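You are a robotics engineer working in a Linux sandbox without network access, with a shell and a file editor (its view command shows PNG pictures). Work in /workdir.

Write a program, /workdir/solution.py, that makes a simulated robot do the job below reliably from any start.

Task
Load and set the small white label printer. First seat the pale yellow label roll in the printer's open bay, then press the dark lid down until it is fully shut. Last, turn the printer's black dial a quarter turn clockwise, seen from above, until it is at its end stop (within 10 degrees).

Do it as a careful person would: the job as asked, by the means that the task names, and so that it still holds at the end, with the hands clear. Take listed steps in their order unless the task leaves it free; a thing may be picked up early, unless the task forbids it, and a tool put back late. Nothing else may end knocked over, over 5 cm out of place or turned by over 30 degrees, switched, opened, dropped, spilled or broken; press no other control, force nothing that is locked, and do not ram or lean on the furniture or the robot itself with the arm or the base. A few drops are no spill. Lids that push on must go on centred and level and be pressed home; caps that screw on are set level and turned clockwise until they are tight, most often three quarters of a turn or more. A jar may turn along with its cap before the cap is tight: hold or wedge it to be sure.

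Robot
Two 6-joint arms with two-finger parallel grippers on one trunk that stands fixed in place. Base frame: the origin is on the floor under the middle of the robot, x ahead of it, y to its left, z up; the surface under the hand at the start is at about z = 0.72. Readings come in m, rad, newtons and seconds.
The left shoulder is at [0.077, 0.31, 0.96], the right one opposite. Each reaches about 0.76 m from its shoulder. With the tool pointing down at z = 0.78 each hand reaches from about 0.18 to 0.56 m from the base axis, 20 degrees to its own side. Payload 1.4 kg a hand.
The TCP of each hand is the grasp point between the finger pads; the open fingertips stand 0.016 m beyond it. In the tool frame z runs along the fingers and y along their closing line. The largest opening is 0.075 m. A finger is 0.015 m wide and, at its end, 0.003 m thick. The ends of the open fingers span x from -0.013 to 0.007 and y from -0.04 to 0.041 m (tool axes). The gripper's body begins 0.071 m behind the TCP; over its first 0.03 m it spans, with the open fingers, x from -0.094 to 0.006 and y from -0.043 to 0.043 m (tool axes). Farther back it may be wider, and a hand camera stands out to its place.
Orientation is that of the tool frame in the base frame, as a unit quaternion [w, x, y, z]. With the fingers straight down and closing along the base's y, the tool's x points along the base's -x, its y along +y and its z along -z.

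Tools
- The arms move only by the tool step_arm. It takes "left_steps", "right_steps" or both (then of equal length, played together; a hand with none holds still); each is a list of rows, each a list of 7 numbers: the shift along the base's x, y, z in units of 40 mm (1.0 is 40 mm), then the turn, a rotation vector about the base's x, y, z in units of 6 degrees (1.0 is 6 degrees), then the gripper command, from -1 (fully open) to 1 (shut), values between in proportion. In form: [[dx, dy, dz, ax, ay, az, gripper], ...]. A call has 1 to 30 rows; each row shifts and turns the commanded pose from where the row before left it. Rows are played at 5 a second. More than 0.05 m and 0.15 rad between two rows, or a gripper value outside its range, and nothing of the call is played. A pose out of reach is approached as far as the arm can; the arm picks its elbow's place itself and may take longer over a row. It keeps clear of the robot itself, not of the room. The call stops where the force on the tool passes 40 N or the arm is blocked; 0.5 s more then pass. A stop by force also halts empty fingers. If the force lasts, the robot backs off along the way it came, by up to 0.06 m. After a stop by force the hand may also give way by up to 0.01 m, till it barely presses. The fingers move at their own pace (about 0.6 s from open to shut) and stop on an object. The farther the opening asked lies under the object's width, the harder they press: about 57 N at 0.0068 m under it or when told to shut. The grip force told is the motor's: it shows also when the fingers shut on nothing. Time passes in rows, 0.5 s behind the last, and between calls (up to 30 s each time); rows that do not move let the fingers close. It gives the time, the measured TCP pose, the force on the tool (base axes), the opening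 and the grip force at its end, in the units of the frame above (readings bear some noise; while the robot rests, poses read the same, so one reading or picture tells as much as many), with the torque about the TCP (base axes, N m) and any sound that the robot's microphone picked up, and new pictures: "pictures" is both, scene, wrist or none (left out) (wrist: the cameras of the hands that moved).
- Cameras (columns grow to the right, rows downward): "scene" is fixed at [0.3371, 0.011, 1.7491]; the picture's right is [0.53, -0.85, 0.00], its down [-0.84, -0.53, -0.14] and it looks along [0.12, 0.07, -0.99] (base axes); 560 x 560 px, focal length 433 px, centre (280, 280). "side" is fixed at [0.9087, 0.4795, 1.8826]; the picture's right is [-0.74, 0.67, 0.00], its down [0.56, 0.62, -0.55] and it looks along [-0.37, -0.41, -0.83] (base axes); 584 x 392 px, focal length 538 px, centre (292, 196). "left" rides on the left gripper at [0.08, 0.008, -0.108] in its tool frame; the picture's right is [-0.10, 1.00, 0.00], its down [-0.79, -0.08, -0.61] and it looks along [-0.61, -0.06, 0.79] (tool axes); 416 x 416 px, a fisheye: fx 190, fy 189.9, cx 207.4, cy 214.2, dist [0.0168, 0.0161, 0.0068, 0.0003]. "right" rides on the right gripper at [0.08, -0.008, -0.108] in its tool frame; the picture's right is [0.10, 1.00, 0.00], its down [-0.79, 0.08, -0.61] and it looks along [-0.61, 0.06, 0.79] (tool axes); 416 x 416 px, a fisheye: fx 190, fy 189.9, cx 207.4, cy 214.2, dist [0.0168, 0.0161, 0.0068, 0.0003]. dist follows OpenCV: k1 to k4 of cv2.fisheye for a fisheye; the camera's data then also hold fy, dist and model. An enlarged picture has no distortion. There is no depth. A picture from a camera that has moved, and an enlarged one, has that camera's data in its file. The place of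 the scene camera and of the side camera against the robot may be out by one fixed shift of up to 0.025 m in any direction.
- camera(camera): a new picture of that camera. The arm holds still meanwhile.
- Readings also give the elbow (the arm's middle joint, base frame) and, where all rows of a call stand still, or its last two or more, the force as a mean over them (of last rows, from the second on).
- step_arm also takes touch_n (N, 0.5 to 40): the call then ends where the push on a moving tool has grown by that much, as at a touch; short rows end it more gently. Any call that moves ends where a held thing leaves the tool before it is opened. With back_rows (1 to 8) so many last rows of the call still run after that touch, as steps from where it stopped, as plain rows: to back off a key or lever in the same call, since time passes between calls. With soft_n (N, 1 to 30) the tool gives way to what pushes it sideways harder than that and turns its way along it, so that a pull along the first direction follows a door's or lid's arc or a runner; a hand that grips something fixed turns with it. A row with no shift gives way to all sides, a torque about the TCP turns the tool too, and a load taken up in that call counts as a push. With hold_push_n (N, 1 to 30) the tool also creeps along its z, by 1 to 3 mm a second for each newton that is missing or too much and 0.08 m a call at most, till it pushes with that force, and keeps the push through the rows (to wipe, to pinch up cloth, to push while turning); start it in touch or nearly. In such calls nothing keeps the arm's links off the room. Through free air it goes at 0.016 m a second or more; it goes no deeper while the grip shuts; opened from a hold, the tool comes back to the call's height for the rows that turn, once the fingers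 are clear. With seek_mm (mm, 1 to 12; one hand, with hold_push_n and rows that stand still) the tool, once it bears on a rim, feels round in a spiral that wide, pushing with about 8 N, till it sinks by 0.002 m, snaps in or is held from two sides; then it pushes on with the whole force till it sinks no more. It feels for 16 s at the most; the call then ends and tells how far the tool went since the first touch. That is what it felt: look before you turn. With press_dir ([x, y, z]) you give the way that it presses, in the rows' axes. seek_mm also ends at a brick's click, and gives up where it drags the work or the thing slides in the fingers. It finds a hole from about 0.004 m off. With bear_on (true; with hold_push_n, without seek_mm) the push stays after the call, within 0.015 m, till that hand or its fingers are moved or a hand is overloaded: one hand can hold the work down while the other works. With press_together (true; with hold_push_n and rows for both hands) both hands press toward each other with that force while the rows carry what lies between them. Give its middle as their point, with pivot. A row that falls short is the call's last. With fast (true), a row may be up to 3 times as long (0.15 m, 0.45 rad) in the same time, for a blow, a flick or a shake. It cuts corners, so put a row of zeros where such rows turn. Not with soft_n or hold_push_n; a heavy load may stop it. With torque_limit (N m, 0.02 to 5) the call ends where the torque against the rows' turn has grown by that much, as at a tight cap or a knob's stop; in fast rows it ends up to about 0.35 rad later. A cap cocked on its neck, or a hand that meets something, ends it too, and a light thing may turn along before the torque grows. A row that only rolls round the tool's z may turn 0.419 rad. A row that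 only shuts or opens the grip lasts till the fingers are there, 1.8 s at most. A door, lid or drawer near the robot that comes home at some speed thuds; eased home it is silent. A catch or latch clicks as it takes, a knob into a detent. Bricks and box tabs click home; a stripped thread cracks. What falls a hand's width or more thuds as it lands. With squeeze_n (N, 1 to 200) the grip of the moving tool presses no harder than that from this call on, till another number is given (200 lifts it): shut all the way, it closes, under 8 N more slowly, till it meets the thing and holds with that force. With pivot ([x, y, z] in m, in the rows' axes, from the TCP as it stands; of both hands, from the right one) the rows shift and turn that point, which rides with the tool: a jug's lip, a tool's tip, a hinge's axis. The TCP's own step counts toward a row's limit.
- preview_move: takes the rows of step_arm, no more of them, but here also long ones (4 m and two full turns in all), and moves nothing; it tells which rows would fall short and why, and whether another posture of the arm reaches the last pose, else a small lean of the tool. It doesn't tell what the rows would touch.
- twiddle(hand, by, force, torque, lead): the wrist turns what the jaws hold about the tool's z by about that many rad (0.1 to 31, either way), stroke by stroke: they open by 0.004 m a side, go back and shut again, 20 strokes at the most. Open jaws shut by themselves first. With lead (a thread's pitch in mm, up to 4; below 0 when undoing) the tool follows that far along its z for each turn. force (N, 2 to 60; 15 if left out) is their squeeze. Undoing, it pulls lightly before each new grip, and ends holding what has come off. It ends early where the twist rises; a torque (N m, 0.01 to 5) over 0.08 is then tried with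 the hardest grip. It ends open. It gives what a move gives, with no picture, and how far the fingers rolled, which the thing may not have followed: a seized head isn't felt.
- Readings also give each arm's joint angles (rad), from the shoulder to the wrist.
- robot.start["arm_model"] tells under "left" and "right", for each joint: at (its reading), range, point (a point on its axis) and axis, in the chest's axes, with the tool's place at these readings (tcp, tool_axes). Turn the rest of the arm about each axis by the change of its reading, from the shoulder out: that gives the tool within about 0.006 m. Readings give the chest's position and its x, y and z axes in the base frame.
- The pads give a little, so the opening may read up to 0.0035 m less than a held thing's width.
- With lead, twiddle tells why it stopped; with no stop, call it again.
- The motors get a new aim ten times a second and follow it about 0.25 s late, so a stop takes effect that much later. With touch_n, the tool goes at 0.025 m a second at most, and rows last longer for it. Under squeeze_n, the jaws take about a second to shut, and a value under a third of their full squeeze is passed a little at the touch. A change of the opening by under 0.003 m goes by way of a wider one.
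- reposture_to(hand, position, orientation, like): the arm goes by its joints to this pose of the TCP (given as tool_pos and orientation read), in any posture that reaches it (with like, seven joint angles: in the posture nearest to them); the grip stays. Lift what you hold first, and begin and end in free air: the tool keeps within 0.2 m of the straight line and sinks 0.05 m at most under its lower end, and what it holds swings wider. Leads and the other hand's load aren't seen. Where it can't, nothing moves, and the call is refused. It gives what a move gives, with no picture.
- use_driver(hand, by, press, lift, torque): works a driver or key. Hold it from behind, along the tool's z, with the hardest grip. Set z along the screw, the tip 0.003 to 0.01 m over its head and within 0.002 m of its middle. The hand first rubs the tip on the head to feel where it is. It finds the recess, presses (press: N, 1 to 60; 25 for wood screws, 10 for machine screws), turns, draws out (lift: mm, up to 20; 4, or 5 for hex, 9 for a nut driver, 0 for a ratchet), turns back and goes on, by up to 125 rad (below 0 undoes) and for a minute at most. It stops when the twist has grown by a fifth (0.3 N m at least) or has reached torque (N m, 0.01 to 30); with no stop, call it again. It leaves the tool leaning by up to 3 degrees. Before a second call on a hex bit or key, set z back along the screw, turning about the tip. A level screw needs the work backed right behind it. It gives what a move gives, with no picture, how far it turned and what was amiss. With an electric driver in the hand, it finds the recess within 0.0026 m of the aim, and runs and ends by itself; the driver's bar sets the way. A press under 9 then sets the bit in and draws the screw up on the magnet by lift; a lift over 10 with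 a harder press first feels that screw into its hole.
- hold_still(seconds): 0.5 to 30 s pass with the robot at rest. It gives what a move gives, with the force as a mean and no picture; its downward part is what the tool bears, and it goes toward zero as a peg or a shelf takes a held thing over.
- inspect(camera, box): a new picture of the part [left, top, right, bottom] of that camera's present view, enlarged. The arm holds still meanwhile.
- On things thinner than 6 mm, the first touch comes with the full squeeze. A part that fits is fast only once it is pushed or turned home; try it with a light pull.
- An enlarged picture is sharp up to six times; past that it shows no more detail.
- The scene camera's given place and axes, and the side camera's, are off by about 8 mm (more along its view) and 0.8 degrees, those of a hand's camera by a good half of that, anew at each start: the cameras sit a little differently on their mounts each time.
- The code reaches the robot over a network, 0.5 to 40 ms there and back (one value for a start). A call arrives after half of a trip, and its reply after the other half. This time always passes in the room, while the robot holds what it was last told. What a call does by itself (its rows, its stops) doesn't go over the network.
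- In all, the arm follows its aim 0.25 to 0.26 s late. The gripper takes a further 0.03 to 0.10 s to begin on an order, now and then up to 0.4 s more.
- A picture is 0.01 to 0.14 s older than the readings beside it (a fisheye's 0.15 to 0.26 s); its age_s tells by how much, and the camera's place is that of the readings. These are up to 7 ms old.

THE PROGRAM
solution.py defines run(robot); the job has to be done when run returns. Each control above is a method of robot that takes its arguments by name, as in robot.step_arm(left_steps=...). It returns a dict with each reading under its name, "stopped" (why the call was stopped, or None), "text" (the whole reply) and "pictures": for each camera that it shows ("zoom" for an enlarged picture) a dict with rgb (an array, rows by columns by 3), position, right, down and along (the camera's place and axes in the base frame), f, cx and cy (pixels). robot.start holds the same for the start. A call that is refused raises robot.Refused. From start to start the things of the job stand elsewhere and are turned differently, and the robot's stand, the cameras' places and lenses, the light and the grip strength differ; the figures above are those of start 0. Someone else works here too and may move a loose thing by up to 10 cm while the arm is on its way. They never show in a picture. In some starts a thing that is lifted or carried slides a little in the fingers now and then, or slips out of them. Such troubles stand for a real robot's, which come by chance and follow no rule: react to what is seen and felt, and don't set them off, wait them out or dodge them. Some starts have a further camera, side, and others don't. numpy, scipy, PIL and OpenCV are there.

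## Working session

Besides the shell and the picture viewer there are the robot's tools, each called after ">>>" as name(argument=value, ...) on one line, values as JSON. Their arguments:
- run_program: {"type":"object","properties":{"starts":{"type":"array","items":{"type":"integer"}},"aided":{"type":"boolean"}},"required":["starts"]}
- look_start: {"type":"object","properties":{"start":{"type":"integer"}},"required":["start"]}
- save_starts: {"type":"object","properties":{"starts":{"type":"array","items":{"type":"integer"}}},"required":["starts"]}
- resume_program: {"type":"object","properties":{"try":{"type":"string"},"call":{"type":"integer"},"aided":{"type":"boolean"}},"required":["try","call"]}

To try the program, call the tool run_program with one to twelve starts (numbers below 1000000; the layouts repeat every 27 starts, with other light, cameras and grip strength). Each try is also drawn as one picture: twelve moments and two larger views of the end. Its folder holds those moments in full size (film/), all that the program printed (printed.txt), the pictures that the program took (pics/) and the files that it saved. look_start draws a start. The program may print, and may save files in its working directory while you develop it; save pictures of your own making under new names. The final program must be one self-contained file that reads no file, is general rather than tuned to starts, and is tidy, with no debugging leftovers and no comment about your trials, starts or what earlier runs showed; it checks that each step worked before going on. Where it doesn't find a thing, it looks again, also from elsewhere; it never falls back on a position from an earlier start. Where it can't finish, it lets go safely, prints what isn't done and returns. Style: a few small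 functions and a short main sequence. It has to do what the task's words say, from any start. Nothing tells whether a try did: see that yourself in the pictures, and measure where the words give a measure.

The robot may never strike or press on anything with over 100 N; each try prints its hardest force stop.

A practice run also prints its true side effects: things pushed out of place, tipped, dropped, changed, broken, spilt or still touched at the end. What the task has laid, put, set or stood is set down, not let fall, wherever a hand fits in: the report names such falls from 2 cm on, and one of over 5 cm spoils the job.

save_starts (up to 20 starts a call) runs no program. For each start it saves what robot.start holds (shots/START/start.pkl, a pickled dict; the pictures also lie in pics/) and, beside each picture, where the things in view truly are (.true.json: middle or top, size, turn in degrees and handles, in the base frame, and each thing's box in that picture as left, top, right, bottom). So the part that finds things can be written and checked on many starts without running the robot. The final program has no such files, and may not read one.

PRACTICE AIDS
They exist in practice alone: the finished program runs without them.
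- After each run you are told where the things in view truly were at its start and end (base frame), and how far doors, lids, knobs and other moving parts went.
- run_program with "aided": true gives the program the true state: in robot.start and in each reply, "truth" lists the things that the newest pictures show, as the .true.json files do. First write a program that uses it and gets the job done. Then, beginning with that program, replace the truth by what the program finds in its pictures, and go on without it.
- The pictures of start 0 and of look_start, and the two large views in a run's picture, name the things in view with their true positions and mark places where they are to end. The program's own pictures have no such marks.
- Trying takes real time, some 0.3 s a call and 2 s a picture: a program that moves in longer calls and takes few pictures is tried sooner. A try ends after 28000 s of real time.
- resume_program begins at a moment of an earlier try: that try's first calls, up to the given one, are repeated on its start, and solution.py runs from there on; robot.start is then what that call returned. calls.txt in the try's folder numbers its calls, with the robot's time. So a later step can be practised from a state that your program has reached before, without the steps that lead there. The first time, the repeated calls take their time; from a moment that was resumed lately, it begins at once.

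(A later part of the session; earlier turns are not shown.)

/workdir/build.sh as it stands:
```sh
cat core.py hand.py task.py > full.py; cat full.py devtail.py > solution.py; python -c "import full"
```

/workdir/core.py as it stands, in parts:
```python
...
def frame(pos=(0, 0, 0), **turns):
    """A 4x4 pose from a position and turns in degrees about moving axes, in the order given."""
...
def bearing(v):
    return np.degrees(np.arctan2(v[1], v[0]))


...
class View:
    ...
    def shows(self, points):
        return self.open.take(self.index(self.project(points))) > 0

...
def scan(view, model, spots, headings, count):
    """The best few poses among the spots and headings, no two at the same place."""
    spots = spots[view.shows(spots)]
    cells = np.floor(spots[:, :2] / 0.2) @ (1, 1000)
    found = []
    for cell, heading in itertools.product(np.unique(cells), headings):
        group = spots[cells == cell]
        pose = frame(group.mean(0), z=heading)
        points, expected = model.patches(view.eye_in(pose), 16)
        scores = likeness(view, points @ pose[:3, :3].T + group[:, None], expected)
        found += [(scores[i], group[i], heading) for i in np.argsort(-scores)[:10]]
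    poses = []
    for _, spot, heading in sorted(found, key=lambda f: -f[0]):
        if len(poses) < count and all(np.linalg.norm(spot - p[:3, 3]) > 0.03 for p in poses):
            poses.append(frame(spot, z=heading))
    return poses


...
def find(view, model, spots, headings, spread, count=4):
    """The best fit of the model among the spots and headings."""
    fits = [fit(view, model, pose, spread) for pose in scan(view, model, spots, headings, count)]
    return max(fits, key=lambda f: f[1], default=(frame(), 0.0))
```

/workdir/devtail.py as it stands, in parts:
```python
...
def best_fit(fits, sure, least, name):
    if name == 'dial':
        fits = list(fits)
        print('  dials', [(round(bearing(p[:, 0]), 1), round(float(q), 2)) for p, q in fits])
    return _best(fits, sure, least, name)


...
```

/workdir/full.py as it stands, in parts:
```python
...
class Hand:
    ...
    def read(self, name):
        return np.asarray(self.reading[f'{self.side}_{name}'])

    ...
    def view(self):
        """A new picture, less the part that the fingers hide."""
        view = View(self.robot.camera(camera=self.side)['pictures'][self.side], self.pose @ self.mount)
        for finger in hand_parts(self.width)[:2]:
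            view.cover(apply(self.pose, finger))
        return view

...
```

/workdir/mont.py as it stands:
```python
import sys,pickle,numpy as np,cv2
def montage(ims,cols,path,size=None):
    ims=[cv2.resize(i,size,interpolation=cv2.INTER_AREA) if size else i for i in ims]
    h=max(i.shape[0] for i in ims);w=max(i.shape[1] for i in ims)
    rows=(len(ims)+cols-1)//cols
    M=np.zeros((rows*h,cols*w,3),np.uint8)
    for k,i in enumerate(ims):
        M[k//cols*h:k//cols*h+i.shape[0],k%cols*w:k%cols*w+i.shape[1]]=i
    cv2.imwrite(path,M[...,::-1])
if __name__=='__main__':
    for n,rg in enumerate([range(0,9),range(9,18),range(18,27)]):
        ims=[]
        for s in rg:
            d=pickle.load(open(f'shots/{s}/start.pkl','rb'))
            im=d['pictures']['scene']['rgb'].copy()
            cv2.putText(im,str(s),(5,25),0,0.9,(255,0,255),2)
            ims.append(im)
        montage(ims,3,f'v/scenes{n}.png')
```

```bash
cd /workdir; cat zm.py; grep -v 'TRUE' runs/014_start9/log.txt | cut -c1-200 | head -50
```

```text
import sys,glob,cv2,re
from mont import montage
ims=[]
for a in sys.argv[1:]:
    run,ks=a.split(':')
    for k in ks.split(','): ims.append(cv2.imread(glob.glob(f'runs/{run}/fit{int(k):02d}.jpg')[0])[...,::-1])
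n=len(ims);cols=2 if n<=4 else 3 if n<=9 else 4
s=min(800,1700//cols)
montage(ims,cols,'v/fits.png',(s,s))
   mv l t 3.3 [0.2525 0.3311 1.0202] err [2.5 1.1 0.2] [ 0.2 -0.2 -0.1] lag [0 0 0 0 0 0] F [1.6 0.8 1.8] M [-0.02 -0.04 -0.02] w 0.075 0.0 slack 0.145  
   mv r t 5.7 [ 0.2529 -0.3316  1.0202] err [ 2.9 -1.6  0.2] [-0.3  0.  -0.1] lag [0 0 0 0 0 0] F [2.9 0.3 2. ] M [-0.06  0.   -0.02] w 0.075 0.0 slack 0.145  
  find#0 printer q 0.71 [ 0.5673 -0.1002  0.7325] yaw -134.7 nh 18 f 704 cpu 6.7
  overview#1 scene [ 0.5677 -0.1006  0.7368] yaw -134.7 LID 1.04 2.60
  find#2 roll q 0.02 [ 0.5681 -0.0895  0.7717] yaw -0.0 nh 1 f 1767 cpu 1.1
  find#3 roll q 0.68 [0.5136 0.0398 0.7597] yaw -0.0 nh 1 f 704 cpu 1.8
SURVEY read_roll (array([-0.0616, -0.1373,  0.0225]), 135, False)
  plan left bay room 0.0026 tilt 52 heading -30 radial -30 slack 0.175 0.008 [0.     0.0425 0.0345] turn -0
  plan right bay room 0.0090 tilt 34 heading -8 radial 37 slack 0.036 0.020 [-0.0025  0.0365  0.0345] turn 5
   mv r t 25.9 [ 0.5216 -0.0554  0.8959] err [-1.   0.5  3.9] [0.5 0.  0. ] lag [0 0 0 0 0 0] F [-4.4 -5.5 -0.2] M [0.04 0.09 0.04] w 0.075 0.1 slack 0.027  
  find#4 printer q 0.69 [ 0.5793 -0.0952  0.7182] yaw -134.6 nh 1 f 190 cpu 2.9
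  sighted [ 0.585  -0.0875  0.72  ] dz 0.0014 skew [-1.5  0.4  2.7]
  plan right bay room 0.0060 tilt 42 heading -8 radial 37 slack 0.031 0.013 [-0.005   0.0425  0.0345] turn 10
   mv r t 32.9 [0.5318 0.0501 0.886 ] err [ 0.9 -2.8  7.1] [ 0.  -0.2 -0.5] lag [0 0 0 0 0 0] F [-4.4 -4.4 -0.4] M [-0.07 -0.03 -0.05] w 0.075 0.2 slack 0.029  
  find#5 roll q 0.70 [0.5265 0.0537 0.7417] yaw 0.0 nh 1 f 190 cpu 0.6
  plan right bay room 0.0060 tilt 42 heading -8 radial 37 slack 0.034 0.013 [-0.005   0.0425  0.0345] turn 10
   mv r t 36.3 [0.525  0.0535 0.8158] err [-1.5 -0.2  7.7] [-0.  -0.6  0.4] lag [0 0 0 0 0 0] F [-1.2 -0.9  0.8] M [-0.09  0.07 -0.01] w 0.075 0.0 slack 0.035  
  find#6 roll q 0.70 [0.5294 0.0504 0.7414] yaw 0.0 nh 1 f 190 cpu 0.8
  plan right bay room 0.0060 tilt 42 heading -8 radial 37 slack 0.034 0.013 [-0.005   0.0425  0.0345] turn 10
   mv r t 40.0 [0.5283 0.0497 0.7643] err [-1.1 -0.7  6.5] [-0.3  0.1  0.2] lag [0 0 0 0 0 0] F [-5.7 -4.7  1.3] M [-0.1   0.05  0.01] w 0.075 0.1 slack 0.034  
   mv r t 41.2 [0.5295 0.0509 0.7596] err [0.1 0.5 1.8] [-0.2 -0.2  0.2] lag [ 1  1 -5  0  0  0] F [-4.7 -3.8  1.2] M [-0.08  0.    0.01] w 0.075 0.0 slack 0.033  
  find#7 roll q 0.60 [0.5308 0.0503 0.7418] yaw 0.0 nh 1 f 190 cpu 0.6
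   mv r t 43.7 [0.5314 0.0526 0.76  ] err [2.  2.2 2.2] [ 0.3 -0.6 -0. ] lag [ 1  1 -5  0  0  0] F [-4.4 -4.1  2.9] M [ 0.03 -0.05 -0.03] w 0.0511 58.8 slack 0.033  
   mv r t 45.5 [0.5365 0.058  0.7905] err [ -5.2  -3.9 -22.3] [-1.5  1.5  0. ] lag [ 1  1 -5  0  0  0] F [-0.6  0.1 -2.5] M [ 0.02 -0.03 -0.04] w 0.0511 59.3 slack 0.034  
   mv r t 48.2 [ 0.5988 -0.0944  0.8824] err [-2.2  1.8  1.5] [0.6 0.5 0.6] lag [0 0 0 0 0 0] F [1.2 0.5 0.1] M [0.04 0.03 0.04] w 0.0511 58.6 slack 0.022  
  held#8 share 0.96 [ 2.   1.6 -0.   0.9  0.7 -0.4]
  held#9 share 0.96 [ 2.   1.6 -0.   0.9  0.7 -0.4]
  held#10 share 0.97 [ 2.   1.7 -0.   0.9  0.7 -0.5]
  find#11 printer q 0.50 [ 0.5821 -0.0864  0.7189] yaw -135.6 nh 1 f 190 cpu 1.2
  sighted [ 0.5841 -0.0866  0.72  ] dz 0.0027 skew [-2.4 -0.2  2.5]
   mv r t 51.3 [ 0.6144 -0.1118  0.854 ] err [-3.2  1.   1.2] [-0.1  0.3  0. ] lag [0 0 0 0 0 0] F [-2.  -1.6  1.5] M [-0.05  0.04 -0.03] w 0.0511 59.0 slack 0.017  
   mv r t 52.6 [ 0.6155 -0.11    0.8163] err [-2.1  2.8  3.5] [-0.   0.2  0.2] lag [0 0 0 0 0 0] F [3.8 1.9 0.2] M [-0.09  0.09  0.03] w 0.0511 58.9 slack 0.005  
   mv r t 53.7 [ 0.6156 -0.1107  0.7892] err [-2.   2.1  4.4] [-0.   0.   0.1] lag [0 0 0 0 0 0] F [-0.8  0.5 -0.2] M [-0.06  0.03 -0.04] w 0.0511 58.7 slack 0.008  
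   mv r t 54.9 [ 0.6163 -0.1134  0.7832] err [-1.3 -0.6 -1.6] [-0.1  0.3 -0.1] lag [ 2 -2 -4  0  0  0] F [-4.4 -1.3  1.7] M [-0.03  0.02  0.  ] w 0.0511 59.2 slack 0.008  
   mv r t 56.0 [ 0.6174 -0.1124  0.7733] err [-0.2  0.4  2.5] [ 0.2 -0.3 -0.1] lag [ 2 -2 -4  0  0  0] F [-5.2 -2.5  2.3] M [-0.01 -0.04  0.  ] w 0.0511 58.9 slack 0.010  
   mv r t 58.1 [ 0.6191 -0.1123  0.7733] err [1.5 0.5 2.5] [ 0.2 -0.8 -0.2] lag [ 2 -2 -4  0  0  0] F [0.  0.9 1.2] M [-0.02  0.01 -0.05] w 0.062 0.1 slack 0.010  
   mv r t 60.2 [ 0.6382 -0.1041  0.8445] err [  0.7  -0.7 -12.5] [-0.3  0.8 -0.1] lag [ 2 -2 -4  0  0  0] F [ 3.5  2.4 -0.7] M [0.05 0.   0.03] w 0.062 0.0 slack 0.007  
   mv r t 64.3 [ 0.254  -0.329   1.0198] err [ 4.   1.  -0.2] [-0.1 -0.1 -0.1] lag [0 0 0 0 0 0] F [ 1.7 -0.2  0.8] M [-0.05 -0.04 -0.06] w 0.062 0.0 slack 0.147  
  find#12 printer q 0.71 [ 0.5673 -0.1004  0.7326] yaw -134.8 nh 18 f 704 cpu 5.7
  overview#13 scene [ 0.5678 -0.1006  0.7369] yaw -134.7 LID 1.00 3.16
  find#14 roll q 0.71 [ 0.6043 -0.1232  0.7743] yaw -0.0 nh 1 f 1767 cpu 0.5
SURVEY read_roll (array([-0.0097,  0.0418,  0.0345]), 135, False)
  find#15 printer q 0.71 [ 0.5673 -0.1004  0.7326] yaw -134.8 nh 18 f 704 cpu 6.1
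  overview#16 scene [ 0.5677 -0.1006  0.7367] yaw -134.7 LID 1.00 3.12
SURVEY read_lid 0.0
   mv r t 85.5 [ 0.5392 -0.2159  0.944 ] err [-0.7 -2.   4. ] [-0.2  0.1 -0.4] lag [0 0 0 0 0 0] F [-1.7 -0.4  0.9] M [-0.03  0.   -0.01] w 0.0 40.0 slack 0.056  
  find#17 printer q 0.63 [ 0.5721 -0.0761  0.7206] yaw -134.9 nh 1 f 190 cpu 2.9
  sighted [ 0.5825 -0.0863  0.72  ] dz 0.0064 skew [ 0.8 -1.2  0.9]
   mv r t 90.2 [ 0.6457 -0.2169  0.9577] err [0.3 0.2 3.5] [-0.3 -0.1  0.3] lag [0 0 0 0 0 0] F [ 2.  -0.1  1.5] M [-0.05  0.05  0.04] w 0.0 40.4 slack 0.030  
   mv r t 91.8 [ 0.6453 -0.2185  0.8917] err [-0.1 -1.4  7.5] [ 0.4 -0.1 -0.1] lag [0 0 0 0 0 0] F [-7.9  0.1  0.4] M [ 0.04  0.   -0.03] w 0.0 39.4 slack 0.034  
```

```bash
cd /workdir; for r in 014_start8 014_start9 014_start13; do echo $r; grep -v 'TRUE' runs/$r/log.txt | cut -c1-190 | tail -28 | grep -v find; done
```

```text
014_start8
  dials [(np.float64(-104.4), 0.69), (np.float64(-104.9), 0.71), (np.float64(-105.3), 0.69), (np.float64(-144.0), 0.39), (np.float64(-169.5), 0.3), (np.float64(163.6), 0.28)]
SURVEY read_dial -30.5
   mv l t 224.6 [ 0.5358 -0.0187  0.8739] err [-0.5  0.7  4.4] [-0.7 -0.2  0. ] lag [0 0 0 0 0 0] F [-8.8  8.  -1.2] M [-0.09  0.   -0.09] w 0.0316 0.0 slack 0.044  
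  sighted [ 0.5428 -0.0589  0.72  ] dz -0.0072 skew [-2.1  2.   3.5]
   mv l t 227.9 [ 0.5172 -0.0026  0.832 ] err [-1.2 -0.7  3.5] [ 0.1 -0.8 -0.4] lag [0 0 0 0 0 0] F [-5.3  3.5 -0.4] M [ 0.05 -0.1  -0.06] w 0.0316 0.1 slack 0.043  
  sighted [ 0.5443 -0.0575  0.72  ] dz -0.0055 skew [-2.3  2.2  3.6]
   mv l t 230.3 [ 0.5217 -0.0023  0.8054] err [ 1.8 -1.8  6.9] [-0.3 -0.7 -0.2] lag [0 0 0 0 0 0] F [-0.3 -1.4  1.4] M [0.04 0.01 0.  ] w 0.0316 0.1 slack 0.047  
   mv l t 231.4 [ 0.5199 -0.0013  0.8002] err [ 0.  -0.8  1.7] [-0.1 -0.4 -0. ] lag [-1  1 -6  0  1  0] F [-2.9  1.7  0.7] M [0.   0.   0.02] w 0.0316 0.1 slack 0.048  
   mv l t 233.5 [ 5.192e-01 -7.000e-04  7.977e-01] err [-0.7 -0.2 -0.8] [ 0.   0.1 -0.1] lag [-1  1 -6  0  1  0] F [-4.6  2.6  1.3] M [ 0.02 -0.01 -0.01] w 0.0098 0.2 slack 0.048  
   mv l t 235.1 [5.193e-01 1.000e-04 7.969e-01] err [-0.9 -0.3 -1.6] [0.1 0.2 0.3] lag [-1  1 -6  0  1  0] F [-1.4 -0.6  1.5] M [0.08 0.01 0.06] w 0.0099 0.5 slack 0.048  
   mv l t 236.6 [0.5193 0.0015 0.7967] err [-1.5  0.2 -1.8] [-0.  -0.2  0.3] lag [-1  1 -6  0  1  0] F [-5.6  3.2  0. ] M [ 0.   -0.07  0.07] w 0.0099 1.1 slack 0.048  
   mv l t 238.2 [0.5201 0.0027 0.797 ] err [-1.4  0.7 -1.5] [0.  0.  0.2] lag [-1  1 -6  0  1  0] F [-6.6  3.   0. ] M [ 0.02 -0.14  0.08] w 0.0099 0.3 slack 0.041  
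   mv l t 239.7 [0.5212 0.0034 0.7967] err [-1.2  0.9 -1.8] [ 0.2 -0.2  0.1] lag [-1  1 -6  0  1  0] F [-7.7  3.1 -0.7] M [-0.01 -0.08  0.06] w 0.0099 0.3 slack 0.032  
   mv l t 241.3 [0.5216 0.0032 0.7966] err [-0.9  0.5 -1.8] [-0.   0.2  0.2] lag [-1  1 -6  0  1  0] F [-1.2  0.8  1. ] M [0.06 0.01 0.04] w 0.0099 0.5 slack 0.029  
   mv l t 242.8 [0.5222 0.0037 0.7963] err [-0.5  0.7 -2.1] [ 0.1 -0.   0.6] lag [-1  1 -6  0  1  0] F [-4.1  1.6  0.2] M [ 0.02 -0.07  0.06] w 0.0099 0.5 slack 0.028  
   mv l t 244.9 [0.5231 0.0035 0.797 ] err [ 0.2  0.1 -1.3] [ 0.  -0.1  0.1] lag [-1  1 -6  0  1  0] F [-1.3  0.8  1.5] M [ 0.04 -0.02  0.03] w 0.0088 0.0 slack 0.027  
   mv l t 246.5 [0.5239 0.0046 0.7968] err [ 0.6  0.7 -1.3] [0.3 0.  0.5] lag [-1  1 -6  0  1  0] F [-6.4  3.6  0.2] M [ 0.03 -0.01  0.12] w 0.0096 5.2 slack 0.025  
   mv l t 248.4 [0.5299 0.001  0.7987] err [ 6.6 -2.9  0.6] [-0.6 -1.5  0.2] lag [-1  1 -6  0  1  0] F [-2.8  1.6  1.5] M [ 0.05 -0.09  0.08] w 0.032 0.1 slack 0.025  
   mv l t 250.6 [ 0.5366 -0.0027  0.8663] err [ -2.8   2.4 -17.7] [1.1 1.5 0.1] lag [-1  1 -6  0  1  0] F [-1.2 -0.1 -1.3] M [ 0.03 -0.04  0.02] w 0.032 0.0 slack 0.025  
   mv l t 255.7 [0.2503 0.3276 1.0146] err [ 0.3 -2.4 -5.4] [-0.2  0.3 -0.6] lag [0 0 0 0 0 0] F [ 1.  -1.  -0.4] M [-0.03 -0.01 -0.02] w 0.032 0.1 slack 0.149  
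  overview#45 scene [ 0.5563 -0.0752  0.7403] yaw -135.4 LID 0.54 1.13
  dials [(np.float64(-53.6), 0.34), (np.float64(-110.5), 0.36), (np.float64(-131.9), 0.42), (np.float64(173.0), 0.57), (np.float64(169.4), 0.65), (np.float64(168.7), 0.65)]
SURVEY read_dial 55.2
Done: the roll is seated, the lid is shut and the dial is at its stop.
014_start9
  dials [(np.float64(-104.0), 0.5), (np.float64(-104.7), 0.48), (np.float64(-105.6), 0.49), (np.float64(-110.8), 0.38), (np.float64(-156.4), 0.28), (np.float64(159.5), 0.27)]
SURVEY read_dial -30.8
   mv l t 143.8 [ 0.5474 -0.0437  0.8733] err [0.2 1.7 3.8] [-0.3 -0.   0.2] lag [0 0 0 0 0 0] F [-2.5  2.2  1.5] M [-0.01  0.07 -0.03] w 0.0323 0.1 slack 0.044  
  sighted [ 0.5819 -0.0857  0.72  ] dz 0.0018 skew [-1.   1.   0.6]
   mv l t 147.3 [ 0.552  -0.0279  0.8294] err [-1.8  0.4  2.3] [ 0.1 -0.2  0.1] lag [0 0 0 0 0 0] F [-5.7  3.4 -0.2] M [ 0.04 -0.01 -0.01] w 0.0323 0.1 slack 0.042  
  sighted [ 0.5836 -0.0858  0.72  ] dz 0.0007 skew [0.4 0.1 0.4]
   mv l t 149.4 [ 0.5534 -0.0279  0.8   ] err [-2.1  0.4  2.9] [ 0.2  0.3 -0.3] lag [0 0 0 0 0 0] F [-3.1  2.4  1.2] M [ 0.04  0.07 -0.01] w 0.0323 0.0 slack 0.038  
   mv l t 150.6 [ 0.5549 -0.0286  0.7985] err [-0.6 -0.3  1.4] [-0.1 -0.  -0. ] lag [ 2  0 -2  0  0  0] F [-4.8  4.5 -0.1] M [ 0.03  0.06 -0.04] w 0.0323 0.1 slack 0.038  
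   mv l t 152.6 [ 0.5564 -0.0291  0.7989] err [ 0.9 -0.8  1.8] [-0.3 -0.1 -0. ] lag [ 2  0 -2  0  0  0] F [-3.   3.2  1.2] M [-0.02 -0.01  0.04] w 0.0104 0.1 slack 0.037  
   mv l t 154.1 [ 0.5583 -0.0285  0.7954] err [ 2.2 -1.7 -1.7] [-0.2 -0.2  0.5] lag [ 2  0 -2  0  0  0] F [ 4.  -3.5  0.2] M [0.04 0.06 0.05] w 0.0104 0.2 slack 0.042  
   mv l t 155.6 [ 0.5599 -0.0275  0.7948] err [ 2.9 -2.2 -2.3] [-0.2 -0.3  0.3] lag [ 2  0 -2  0  0  0] F [ 3.2 -2.2  0.4] M [0.04 0.07 0.05] w 0.0104 0.6 slack 0.042  
   mv l t 157.2 [ 0.56   -0.0261  0.7978] err [ 1.8 -1.9  0.7] [-0.1 -0.8  0.4] lag [ 2  0 -2  0  0  0] F [-6.5  3.   0. ] M [ 0.   -0.08  0.09] w 0.0104 0.6 slack 0.040  
   mv l t 158.7 [ 0.5608 -0.0254  0.7997] err [ 1.2 -2.1  2.6] [-0.4 -0.3  0.3] lag [ 2  0 -2  0  0  0] F [-5.2  1.9  1.7] M [ 0.02 -0.01  0.08] w 0.0104 0.6 slack 0.029  
   mv l t 160.2 [ 0.5613 -0.0261  0.8002] err [ 1.1 -3.2  3.2] [-0.6 -0.3  0.2] lag [ 2  0 -2  0  0  0] F [-3.   2.   1.4] M [0.06 0.06 0.06] w 0.0103 0.9 slack 0.025  
   mv l t 161.7 [ 0.5616 -0.0271  0.8005] err [ 1.  -4.6  3.6] [-0.5 -0.2  0.2] lag [ 2  0 -2  0  0  0] F [-3.1  0.2  1.3] M [ 0.01 -0.05  0.05] w 0.0103 0.5 slack 0.025  
   mv l t 163.2 [ 0.5609 -0.027   0.7993] err [-0.2 -5.1  2.6] [-0.7 -0.   0.1] lag [ 2  0 -2  0  0  0] F [-1.6  0.7  1.5] M [0.04 0.05 0.09] w 0.0104 1.6 slack 0.027  
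   mv l t 164.8 [ 0.5601 -0.0262  0.7995] err [-1.8 -4.9  3.2] [-0.4  0.1 -0.1] lag [ 2  0 -2  0  0  0] F [-6.4  2.   0.6] M [ 0.04 -0.05  0.07] w 0.0104 1.6 slack 0.025  
   mv l t 167.5 [ 0.5594 -0.0269  0.7998] err [-2.5 -5.6  3.5] [-0.4  0.1 -0.1] lag [ 2  0 -2  0  0  0] F [-2.   0.4  0.5] M [-0.03  0.    0.01] w 0.0324 0.0 slack 0.025  
   mv l t 169.8 [ 0.5785 -0.0306  0.8717] err [  0.4  -1.1 -14.8] [0.4 0.8 0.1] lag [ 2  0 -2  0  0  0] F [-0.1  0.  -1.2] M [ 0.02 -0.01  0.02] w 0.0324 0.1 slack 0.024  
   mv l t 175.3 [0.2507 0.3277 1.0166] err [ 0.7 -2.3 -3.4] [-0.5  0.4 -0.4] lag [0 0 0 0 0 0] F [-0.3 -1.1 -1.1] M [-0.01  0.01 -0.02] w 0.0324 0.1 slack 0.149  
  overview#28 scene [ 0.5673 -0.1008  0.7327] yaw -134.8 LID 0.56 1.09
  dials [(np.float64(-83.4), 0.22), (np.float64(-114.7), 0.22), (np.float64(-129.0), 0.2), (np.float64(167.9), 0.49), (np.float64(167.6), 0.5), (np.float64(166.9), 0.51)]
SURVEY read_dial 58.3
Done: the roll is seated, the lid is shut and the dial is at its stop.
014_start13
  dials [(np.float64(-104.1), 0.57), (np.float64(-105.6), 0.58), (np.float64(-106.3), 0.58), (np.float64(-108.0), 0.57), (np.float64(-151.6), 0.27), (np.float64(-175.9), 0.2)]
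SURVEY read_dial -28.9
   mv l t 261.3 [0.548  0.0059 0.8728] err [-0.5  1.6  3.3] [-0.5 -0.4  0.3] lag [0 0 0 0 0 0] F [-5.4  4.3 -0.5] M [-0.03  0.02 -0.02] w 0.0322 0.0 slack 0.046  
  sighted [ 0.5473 -0.0555  0.72  ] dz -0.0011 skew [-0.5  1.5 -1. ]
   mv l t 264.6 [0.5245 0.003  0.8322] err [2.6 1.7 3.7] [ 0.  -0.9 -0. ] lag [0 0 0 0 0 0] F [-6.5  4.6  0.5] M [-0.02 -0.06 -0.04] w 0.0322 0.0 slack 0.037  
  sighted [ 0.5475 -0.0554  0.72  ] dz -0.0004 skew [-0.9  1.4 -1.1]
   mv l t 266.9 [0.527  0.0014 0.8061] err [4.9 0.1 7.6] [ 0.2 -1.3  0.2] lag [0 0 0 0 0 0] F [0.6 0.  0.2] M [ 0.06  0.04 -0.02] w 0.0322 0.1 slack 0.040  
   mv l t 268.0 [5.227e-01 6.000e-04 7.987e-01] err [ 0.6 -0.7  0.2] [-0.4 -0.2 -0.1] lag [-4  0 -6  0  1  0] F [-1.1  0.8  0.8] M [ 0.02 -0.05  0.01] w 0.0322 0.0 slack 0.042  
   mv l t 270.0 [0.5224 0.0019 0.7974] err [ 0.3  0.6 -1.1] [0. 0. 0.] lag [-4  0 -6  0  1  0] F [-5.   3.6  0.5] M [ 0.06 -0.05 -0.01] w 0.0083 0.0 slack 0.041  
   mv l t 271.6 [0.5227 0.0027 0.7976] err [ 0.2  0.5 -0.9] [0.4 0.1 0.5] lag [-4  0 -6  0  1  0] F [ 1.1 -1.7  2.7] M [ 0.05 -0.04  0.08] w 0.0083 0.1 slack 0.042  
   mv l t 273.1 [0.5231 0.0032 0.7976] err [ 0.1  0.2 -0.9] [ 0.4 -0.2  0.9] lag [-4  0 -6  0  1  0] F [ 1.3 -0.3  1.9] M [ 0.07 -0.03  0.07] w 0.0083 0.4 slack 0.043  
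   mv l t 274.6 [0.5236 0.0032 0.7973] err [-0.1 -0.5 -1.2] [ 0.3 -0.3  0.5] lag [-4  0 -6  0  1  0] F [-6.3  3.7  1.5] M [ 0.01 -0.1   0.08] w 0.0083 0.5 slack 0.039  
   mv l t 276.1 [0.5253 0.004  0.7973] err [ 0.7 -0.2 -1.2] [ 0.1 -0.3  0.4] lag [-4  0 -6  0  1  0] F [-3.7  1.6  1. ] M [0.08 0.   0.03] w 0.0084 0.8 slack 0.032  
   mv l t 277.6 [0.5258 0.004  0.7972] err [ 0.6 -0.5 -1.3] [ 0.2 -0.   0.5] lag [-4  0 -6  0  1  0] F [-7.2  3.2  0.3] M [-0.01 -0.08  0.07] w 0.0084 0.4 slack 0.025  
   mv l t 279.2 [0.5255 0.0032 0.7973] err [ 0.1 -1.5 -1.1] [-0.5  0.   0.4] lag [-4  0 -6  0  1  0] F [-0.3 -0.1  1.8] M [ 0.06 -0.06  0.07] w 0.0084 2.1 slack 0.026  
   mv l t 280.7 [0.5255 0.0037 0.7977] err [-0.1 -1.3 -0.7] [-0.5  0.3  0.6] lag [-4  0 -6  0  1  0] F [ 3.5 -1.9  3. ] M [0.07 0.05 0.08] w 0.0086 1.9 slack 0.026  
   mv l t 282.2 [0.5255 0.0036 0.7978] err [-0.4 -1.8 -0.4] [-0.4  0.4  0.9] lag [-4  0 -6  0  1  0] F [-5.4  2.1  1.1] M [0.09 0.03 0.14] w 0.0099 8.1 slack 0.026  
   mv l t 285.0 [5.311e-01 6.000e-04 8.004e-01] err [ 5.2 -4.8  2.2] [-1.2 -0.7  1.4] lag [-4  0 -6  0  1  0] F [ 0.7 -0.9 -0.4] M [-0.02 -0.07  0.01] w 0.0316 0.0 slack 0.026  
   mv l t 287.1 [ 0.5388 -0.0041  0.8675] err [ -3.9  -0.  -16.9] [ 0.3  1.6 -0. ] lag [-4  0 -6  0  1  0] F [ 7.5 -3.7 -1.3] M [ 0.03  0.02 -0.04] w 0.0317 0.1 slack 0.027  
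   mv l t 292.2 [0.2479 0.3268 1.0166] err [-2.1 -3.2 -3.4] [-0.3  0.6 -0.5] lag [0 0 0 0 0 0] F [-0.3 -0.1 -2.3] M [-0.05 -0.04 -0.03] w 0.0317 0.0 slack 0.152  
  overview#44 scene [ 0.5693 -0.0512  0.739 ] yaw -134.4 LID 0.54 1.11
  dials [(np.float64(-70.3), 0.29), (np.float64(-108.5), 0.29), (np.float64(-153.3), 0.26), (np.float64(173.5), 0.45), (np.float64(171.6), 0.5), (np.float64(167.4), 0.61)]
SURVEY read_dial 58.2
Done: the roll is seated, the lid is shut and the dial is at its stop.
```

```bash
cd /workdir; python - <<'EOF'
def sub(fn, old, new):
    s=open(fn).read()
    assert s.count(old)==1,(fn,old,s.count(old))
    open(fn,'w').write(s.replace(old,new))
sub('core.py','''    spots = spots[view.shows(spots)]
''','')
sub('core.py','''    return max(fits, key=lambda f: f[1], default=(frame(), 0.0))''','''    return max(fits, key=lambda f: f[1])''')
sub('devtail.py',"(round(bearing(p[:, 0]), 1), round(float(q), 2))","(round(float(bearing(p[:, 0])), 1), round(float(q), 2))")
EOF
sh build.sh; grep -n -B12 -A2 'Trouble' runs/014_start13/log.txt | grep -v TRUE | cut -c1-200;  grep 'TRUE scene' runs/014_start13/log.txt | cut -c1-100
```

```text
26-  find#6 roll q 0.40 [0.5774 0.0708 0.7423] yaw 0.0 nh 1 f 190 cpu 1.9
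27-  plan left front room 0.0103 tilt 34 heading 21 radial -24 slack 0.044 0.197 [ 0.     -0.165   0.0225] turn 0
28-   mv l t 50.8 [0.5775 0.0703 0.7701] err [ 0.1 -0.5  9.3] [ 0.2 -0.6 -0.3] lag [0 0 0 0 0 0] F [-0.4 -0.9  2.2] M [ 0.1   0.01 -0.01] w 0.0749 0.0 slack 0.045  
29-   mv l t 51.9 [0.5745 0.0717 0.7575] err [-2.9  0.9 -3.3] [0.3 0.4 0. ] lag [ 0  0 -7  0  0  0] F [-5.8  3.   1.3] M [ 0.05  0.   -0.04] w 0.0749 0.0 slack 0.045  
30-   mv l t 53.0 [0.5802 0.0695 0.7631] err [ 2.8 -1.3  2.3] [-0.4 -0.3  0.1] lag [ 2  0 -5  0  0  0] F [-0.8  0.5  1.4] M [ 0.1   0.01 -0.03] w 0.0749 0.0 slack 0.042  
31-   mv l t 54.1 [0.5771 0.0708 0.7582] err [-0.3  0.  -2.6] [-0.2  0.1 -0. ] lag [ 0  1 -7  0  0  0] F [ 0.1 -0.9  0.8] M [0.02 0.05 0.01] w 0.0749 0.1 slack 0.044  
32-   mv l t 55.2 [0.5771 0.0709 0.7583] err [-0.3  0.1 -2.5] [-0.2  0.1 -0. ] lag [ 0  1 -5  0  0  0] F [ 2.4 -1.8  0.7] M [-0.02  0.02  0.02] w 0.0749 0.0 slack 0.044  
34-  find#7 roll q 0.32 [0.5763 0.0704 0.7442] yaw 0.0 nh 1 f 190 cpu 0.6
35-   mv l t 57.8 [0.5763 0.0715 0.7581] err [-0.9  0.6 -0.7] [0.1 0.3 0.1] lag [ 0  1 -3  0  0  0] F [-0.8  0.   0.6] M [ 0.01  0.01 -0.04] w 0.0507 52.0 slack 0.043  
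36-   mv l t 60.2 [0.5868 0.0652 0.8004] err [0. 0. 0.] [0. 0. 0.] lag [0 0 0 0 0 0] F [-0.5  0.   0.2] M [-0.01  0.    0.02] w 0.0 35.8 slack 0.044 stopped in row 6 (left hand): the held thing left t
37:Trouble: the roll slipped out of the fingers
38-   mv l t 62.5 [0.6006 0.058  0.8769] err [ -1.5   1.1 -12.8] [0.7 1.1 0.1] lag [0 0 0 0 0 0] F [ 0.4 -0.5 -2.3] M [ 0.03 -0.03 -0.01] w 0.0 36.1 slack 0.043  
39-   mv l t 66.6 [0.2511 0.3297 1.0213] err [ 1.1 -0.3  1.3] [ 0.3 -0.4  0.1] lag [0 0 0 0 0 0] F [ 2.5 -0.8  1.7] M [ 0.05 -0.03  0.05] w 0.0 35.9 slack 0.148  
--
60-  plan left front room 0.0115 tilt 28 heading 6 radial -24 slack 0.031 0.174 [ 0.     -0.165   0.0225] turn 0
61-   mv l t 102.2 [0.5848 0.0681 0.8207] err [-1.8 -0.6  6.7] [ 0.1 -0.4 -0.4] lag [0 0 0 0 0 0] F [-4.   0.6  0.3] M [ 0.08  0.02 -0.01] w 0.0744 0.0 slack 0.034  
63-  find#14 roll q 0.64 [0.5865 0.0687 0.7429] yaw -0.0 nh 1 f 190 cpu 1.1
64-  plan left front room 0.0114 tilt 28 heading 6 radial -24 slack 0.031 0.174 [ 0.     -0.165   0.0225] turn 0
65-   mv l t 105.9 [0.5843 0.0674 0.7697] err [-2.2 -1.3  5.9] [ 0.3 -0.6 -0.2] lag [0 0 0 0 0 0] F [-3.8  0.9  1.3] M [0.08 0.04 0.04] w 0.0744 0.0 slack 0.034  
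66-   mv l t 107.0 [0.5882 0.0676 0.7643] err [ 1.7 -1.1  0.5] [-0.2 -0.2  0. ] lag [ 2  1 -5  0  1  0] F [ 1.7 -0.6  0.1] M [ 0.02 -0.01  0.01] w 0.0744 0.1 slack 0.030  
68-  find#15 roll q 0.51 [0.5868 0.0687 0.7438] yaw 0.0 nh 1 f 190 cpu 0.6
69-   mv l t 109.6 [0.5885 0.0679 0.7641] err [ 2.  -0.8  0.3] [-0.2 -0.3  0. ] lag [ 2  1 -5  0  1  0] F [ 1.8 -1.2  1.6] M [0.09 0.11 0.05] w 0.0507 51.9 slack 0.030  
70-   mv l t 111.3 [0.5976 0.0637 0.7989] err [ -3.3   1.9 -19.1] [ 0.4  1.7 -0.1] lag [ 2  1 -5  0  1  0] F [ 4.9 -2.5 -2.1] M [-0.01 -0.01  0.02] w 0.0507 51.8 slack 0.030  
71-   mv l t 113.6 [0.5089 0.0734 0.8802] err [0. 0. 0.] [0. 0. 0.] lag [0 0 0 0 0 0] F [-4.9  2.  -0.5] M [ 0.    0.   -0.05] w 0.0002 32.0 slack 0.100 stopped in row 9 (left hand): the held thing le
72:Trouble: the roll slipped out of the fingers
73-   mv l t 117.3 [0.2498 0.3286 1.0159] err [-0.2 -1.4 -4.1] [0.1 0.6 0.5] lag [0 0 0 0 0 0] F [ 0.1 -0.7 -2.2] M [-0.02 -0.02  0.05] w 0.0002 32.1 slack 0.151  
   TRUE scene [(' roll', [0.575, 0.072, 0.742], -141.0, 0), ('l lid', 105.0), (' dial', -30.0)]
   TRUE scene [(' roll', [0.585, 0.07, 0.742], -136.0, 0), ('l lid', 105.0), (' dial', -30.0)]
   TRUE scene [(' roll', [0.598, 0.083, 0.742], -142.0, 0), ('l lid', 105.0), (' dial', -30.0)]
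   TRUE scene [(' roll', [0.577, -0.076, 0.754], -159.0, 0), ('l lid', 105.0), (' dial', -30.0)]
   TRUE scene [(' roll', [0.577, -0.076, 0.754], -159.0, 0), ('l lid', 105.0), (' dial', -30.0)]
   TRUE scene [(' roll', [0.577, -0.076, 0.754], -159.0, 0), ('l lid', -0.0), (' dial', -30.0)]
   TRUE scene [(' roll', [0.577, -0.076, 0.754], -159.0, 0), ('l lid', -0.0), (' dial', -30.0)]
   TRUE scene [(' roll', [0.577, -0.076, 0.754], -159.0, 0), ('l lid', -0.0), (' dial', 58.4)]
```

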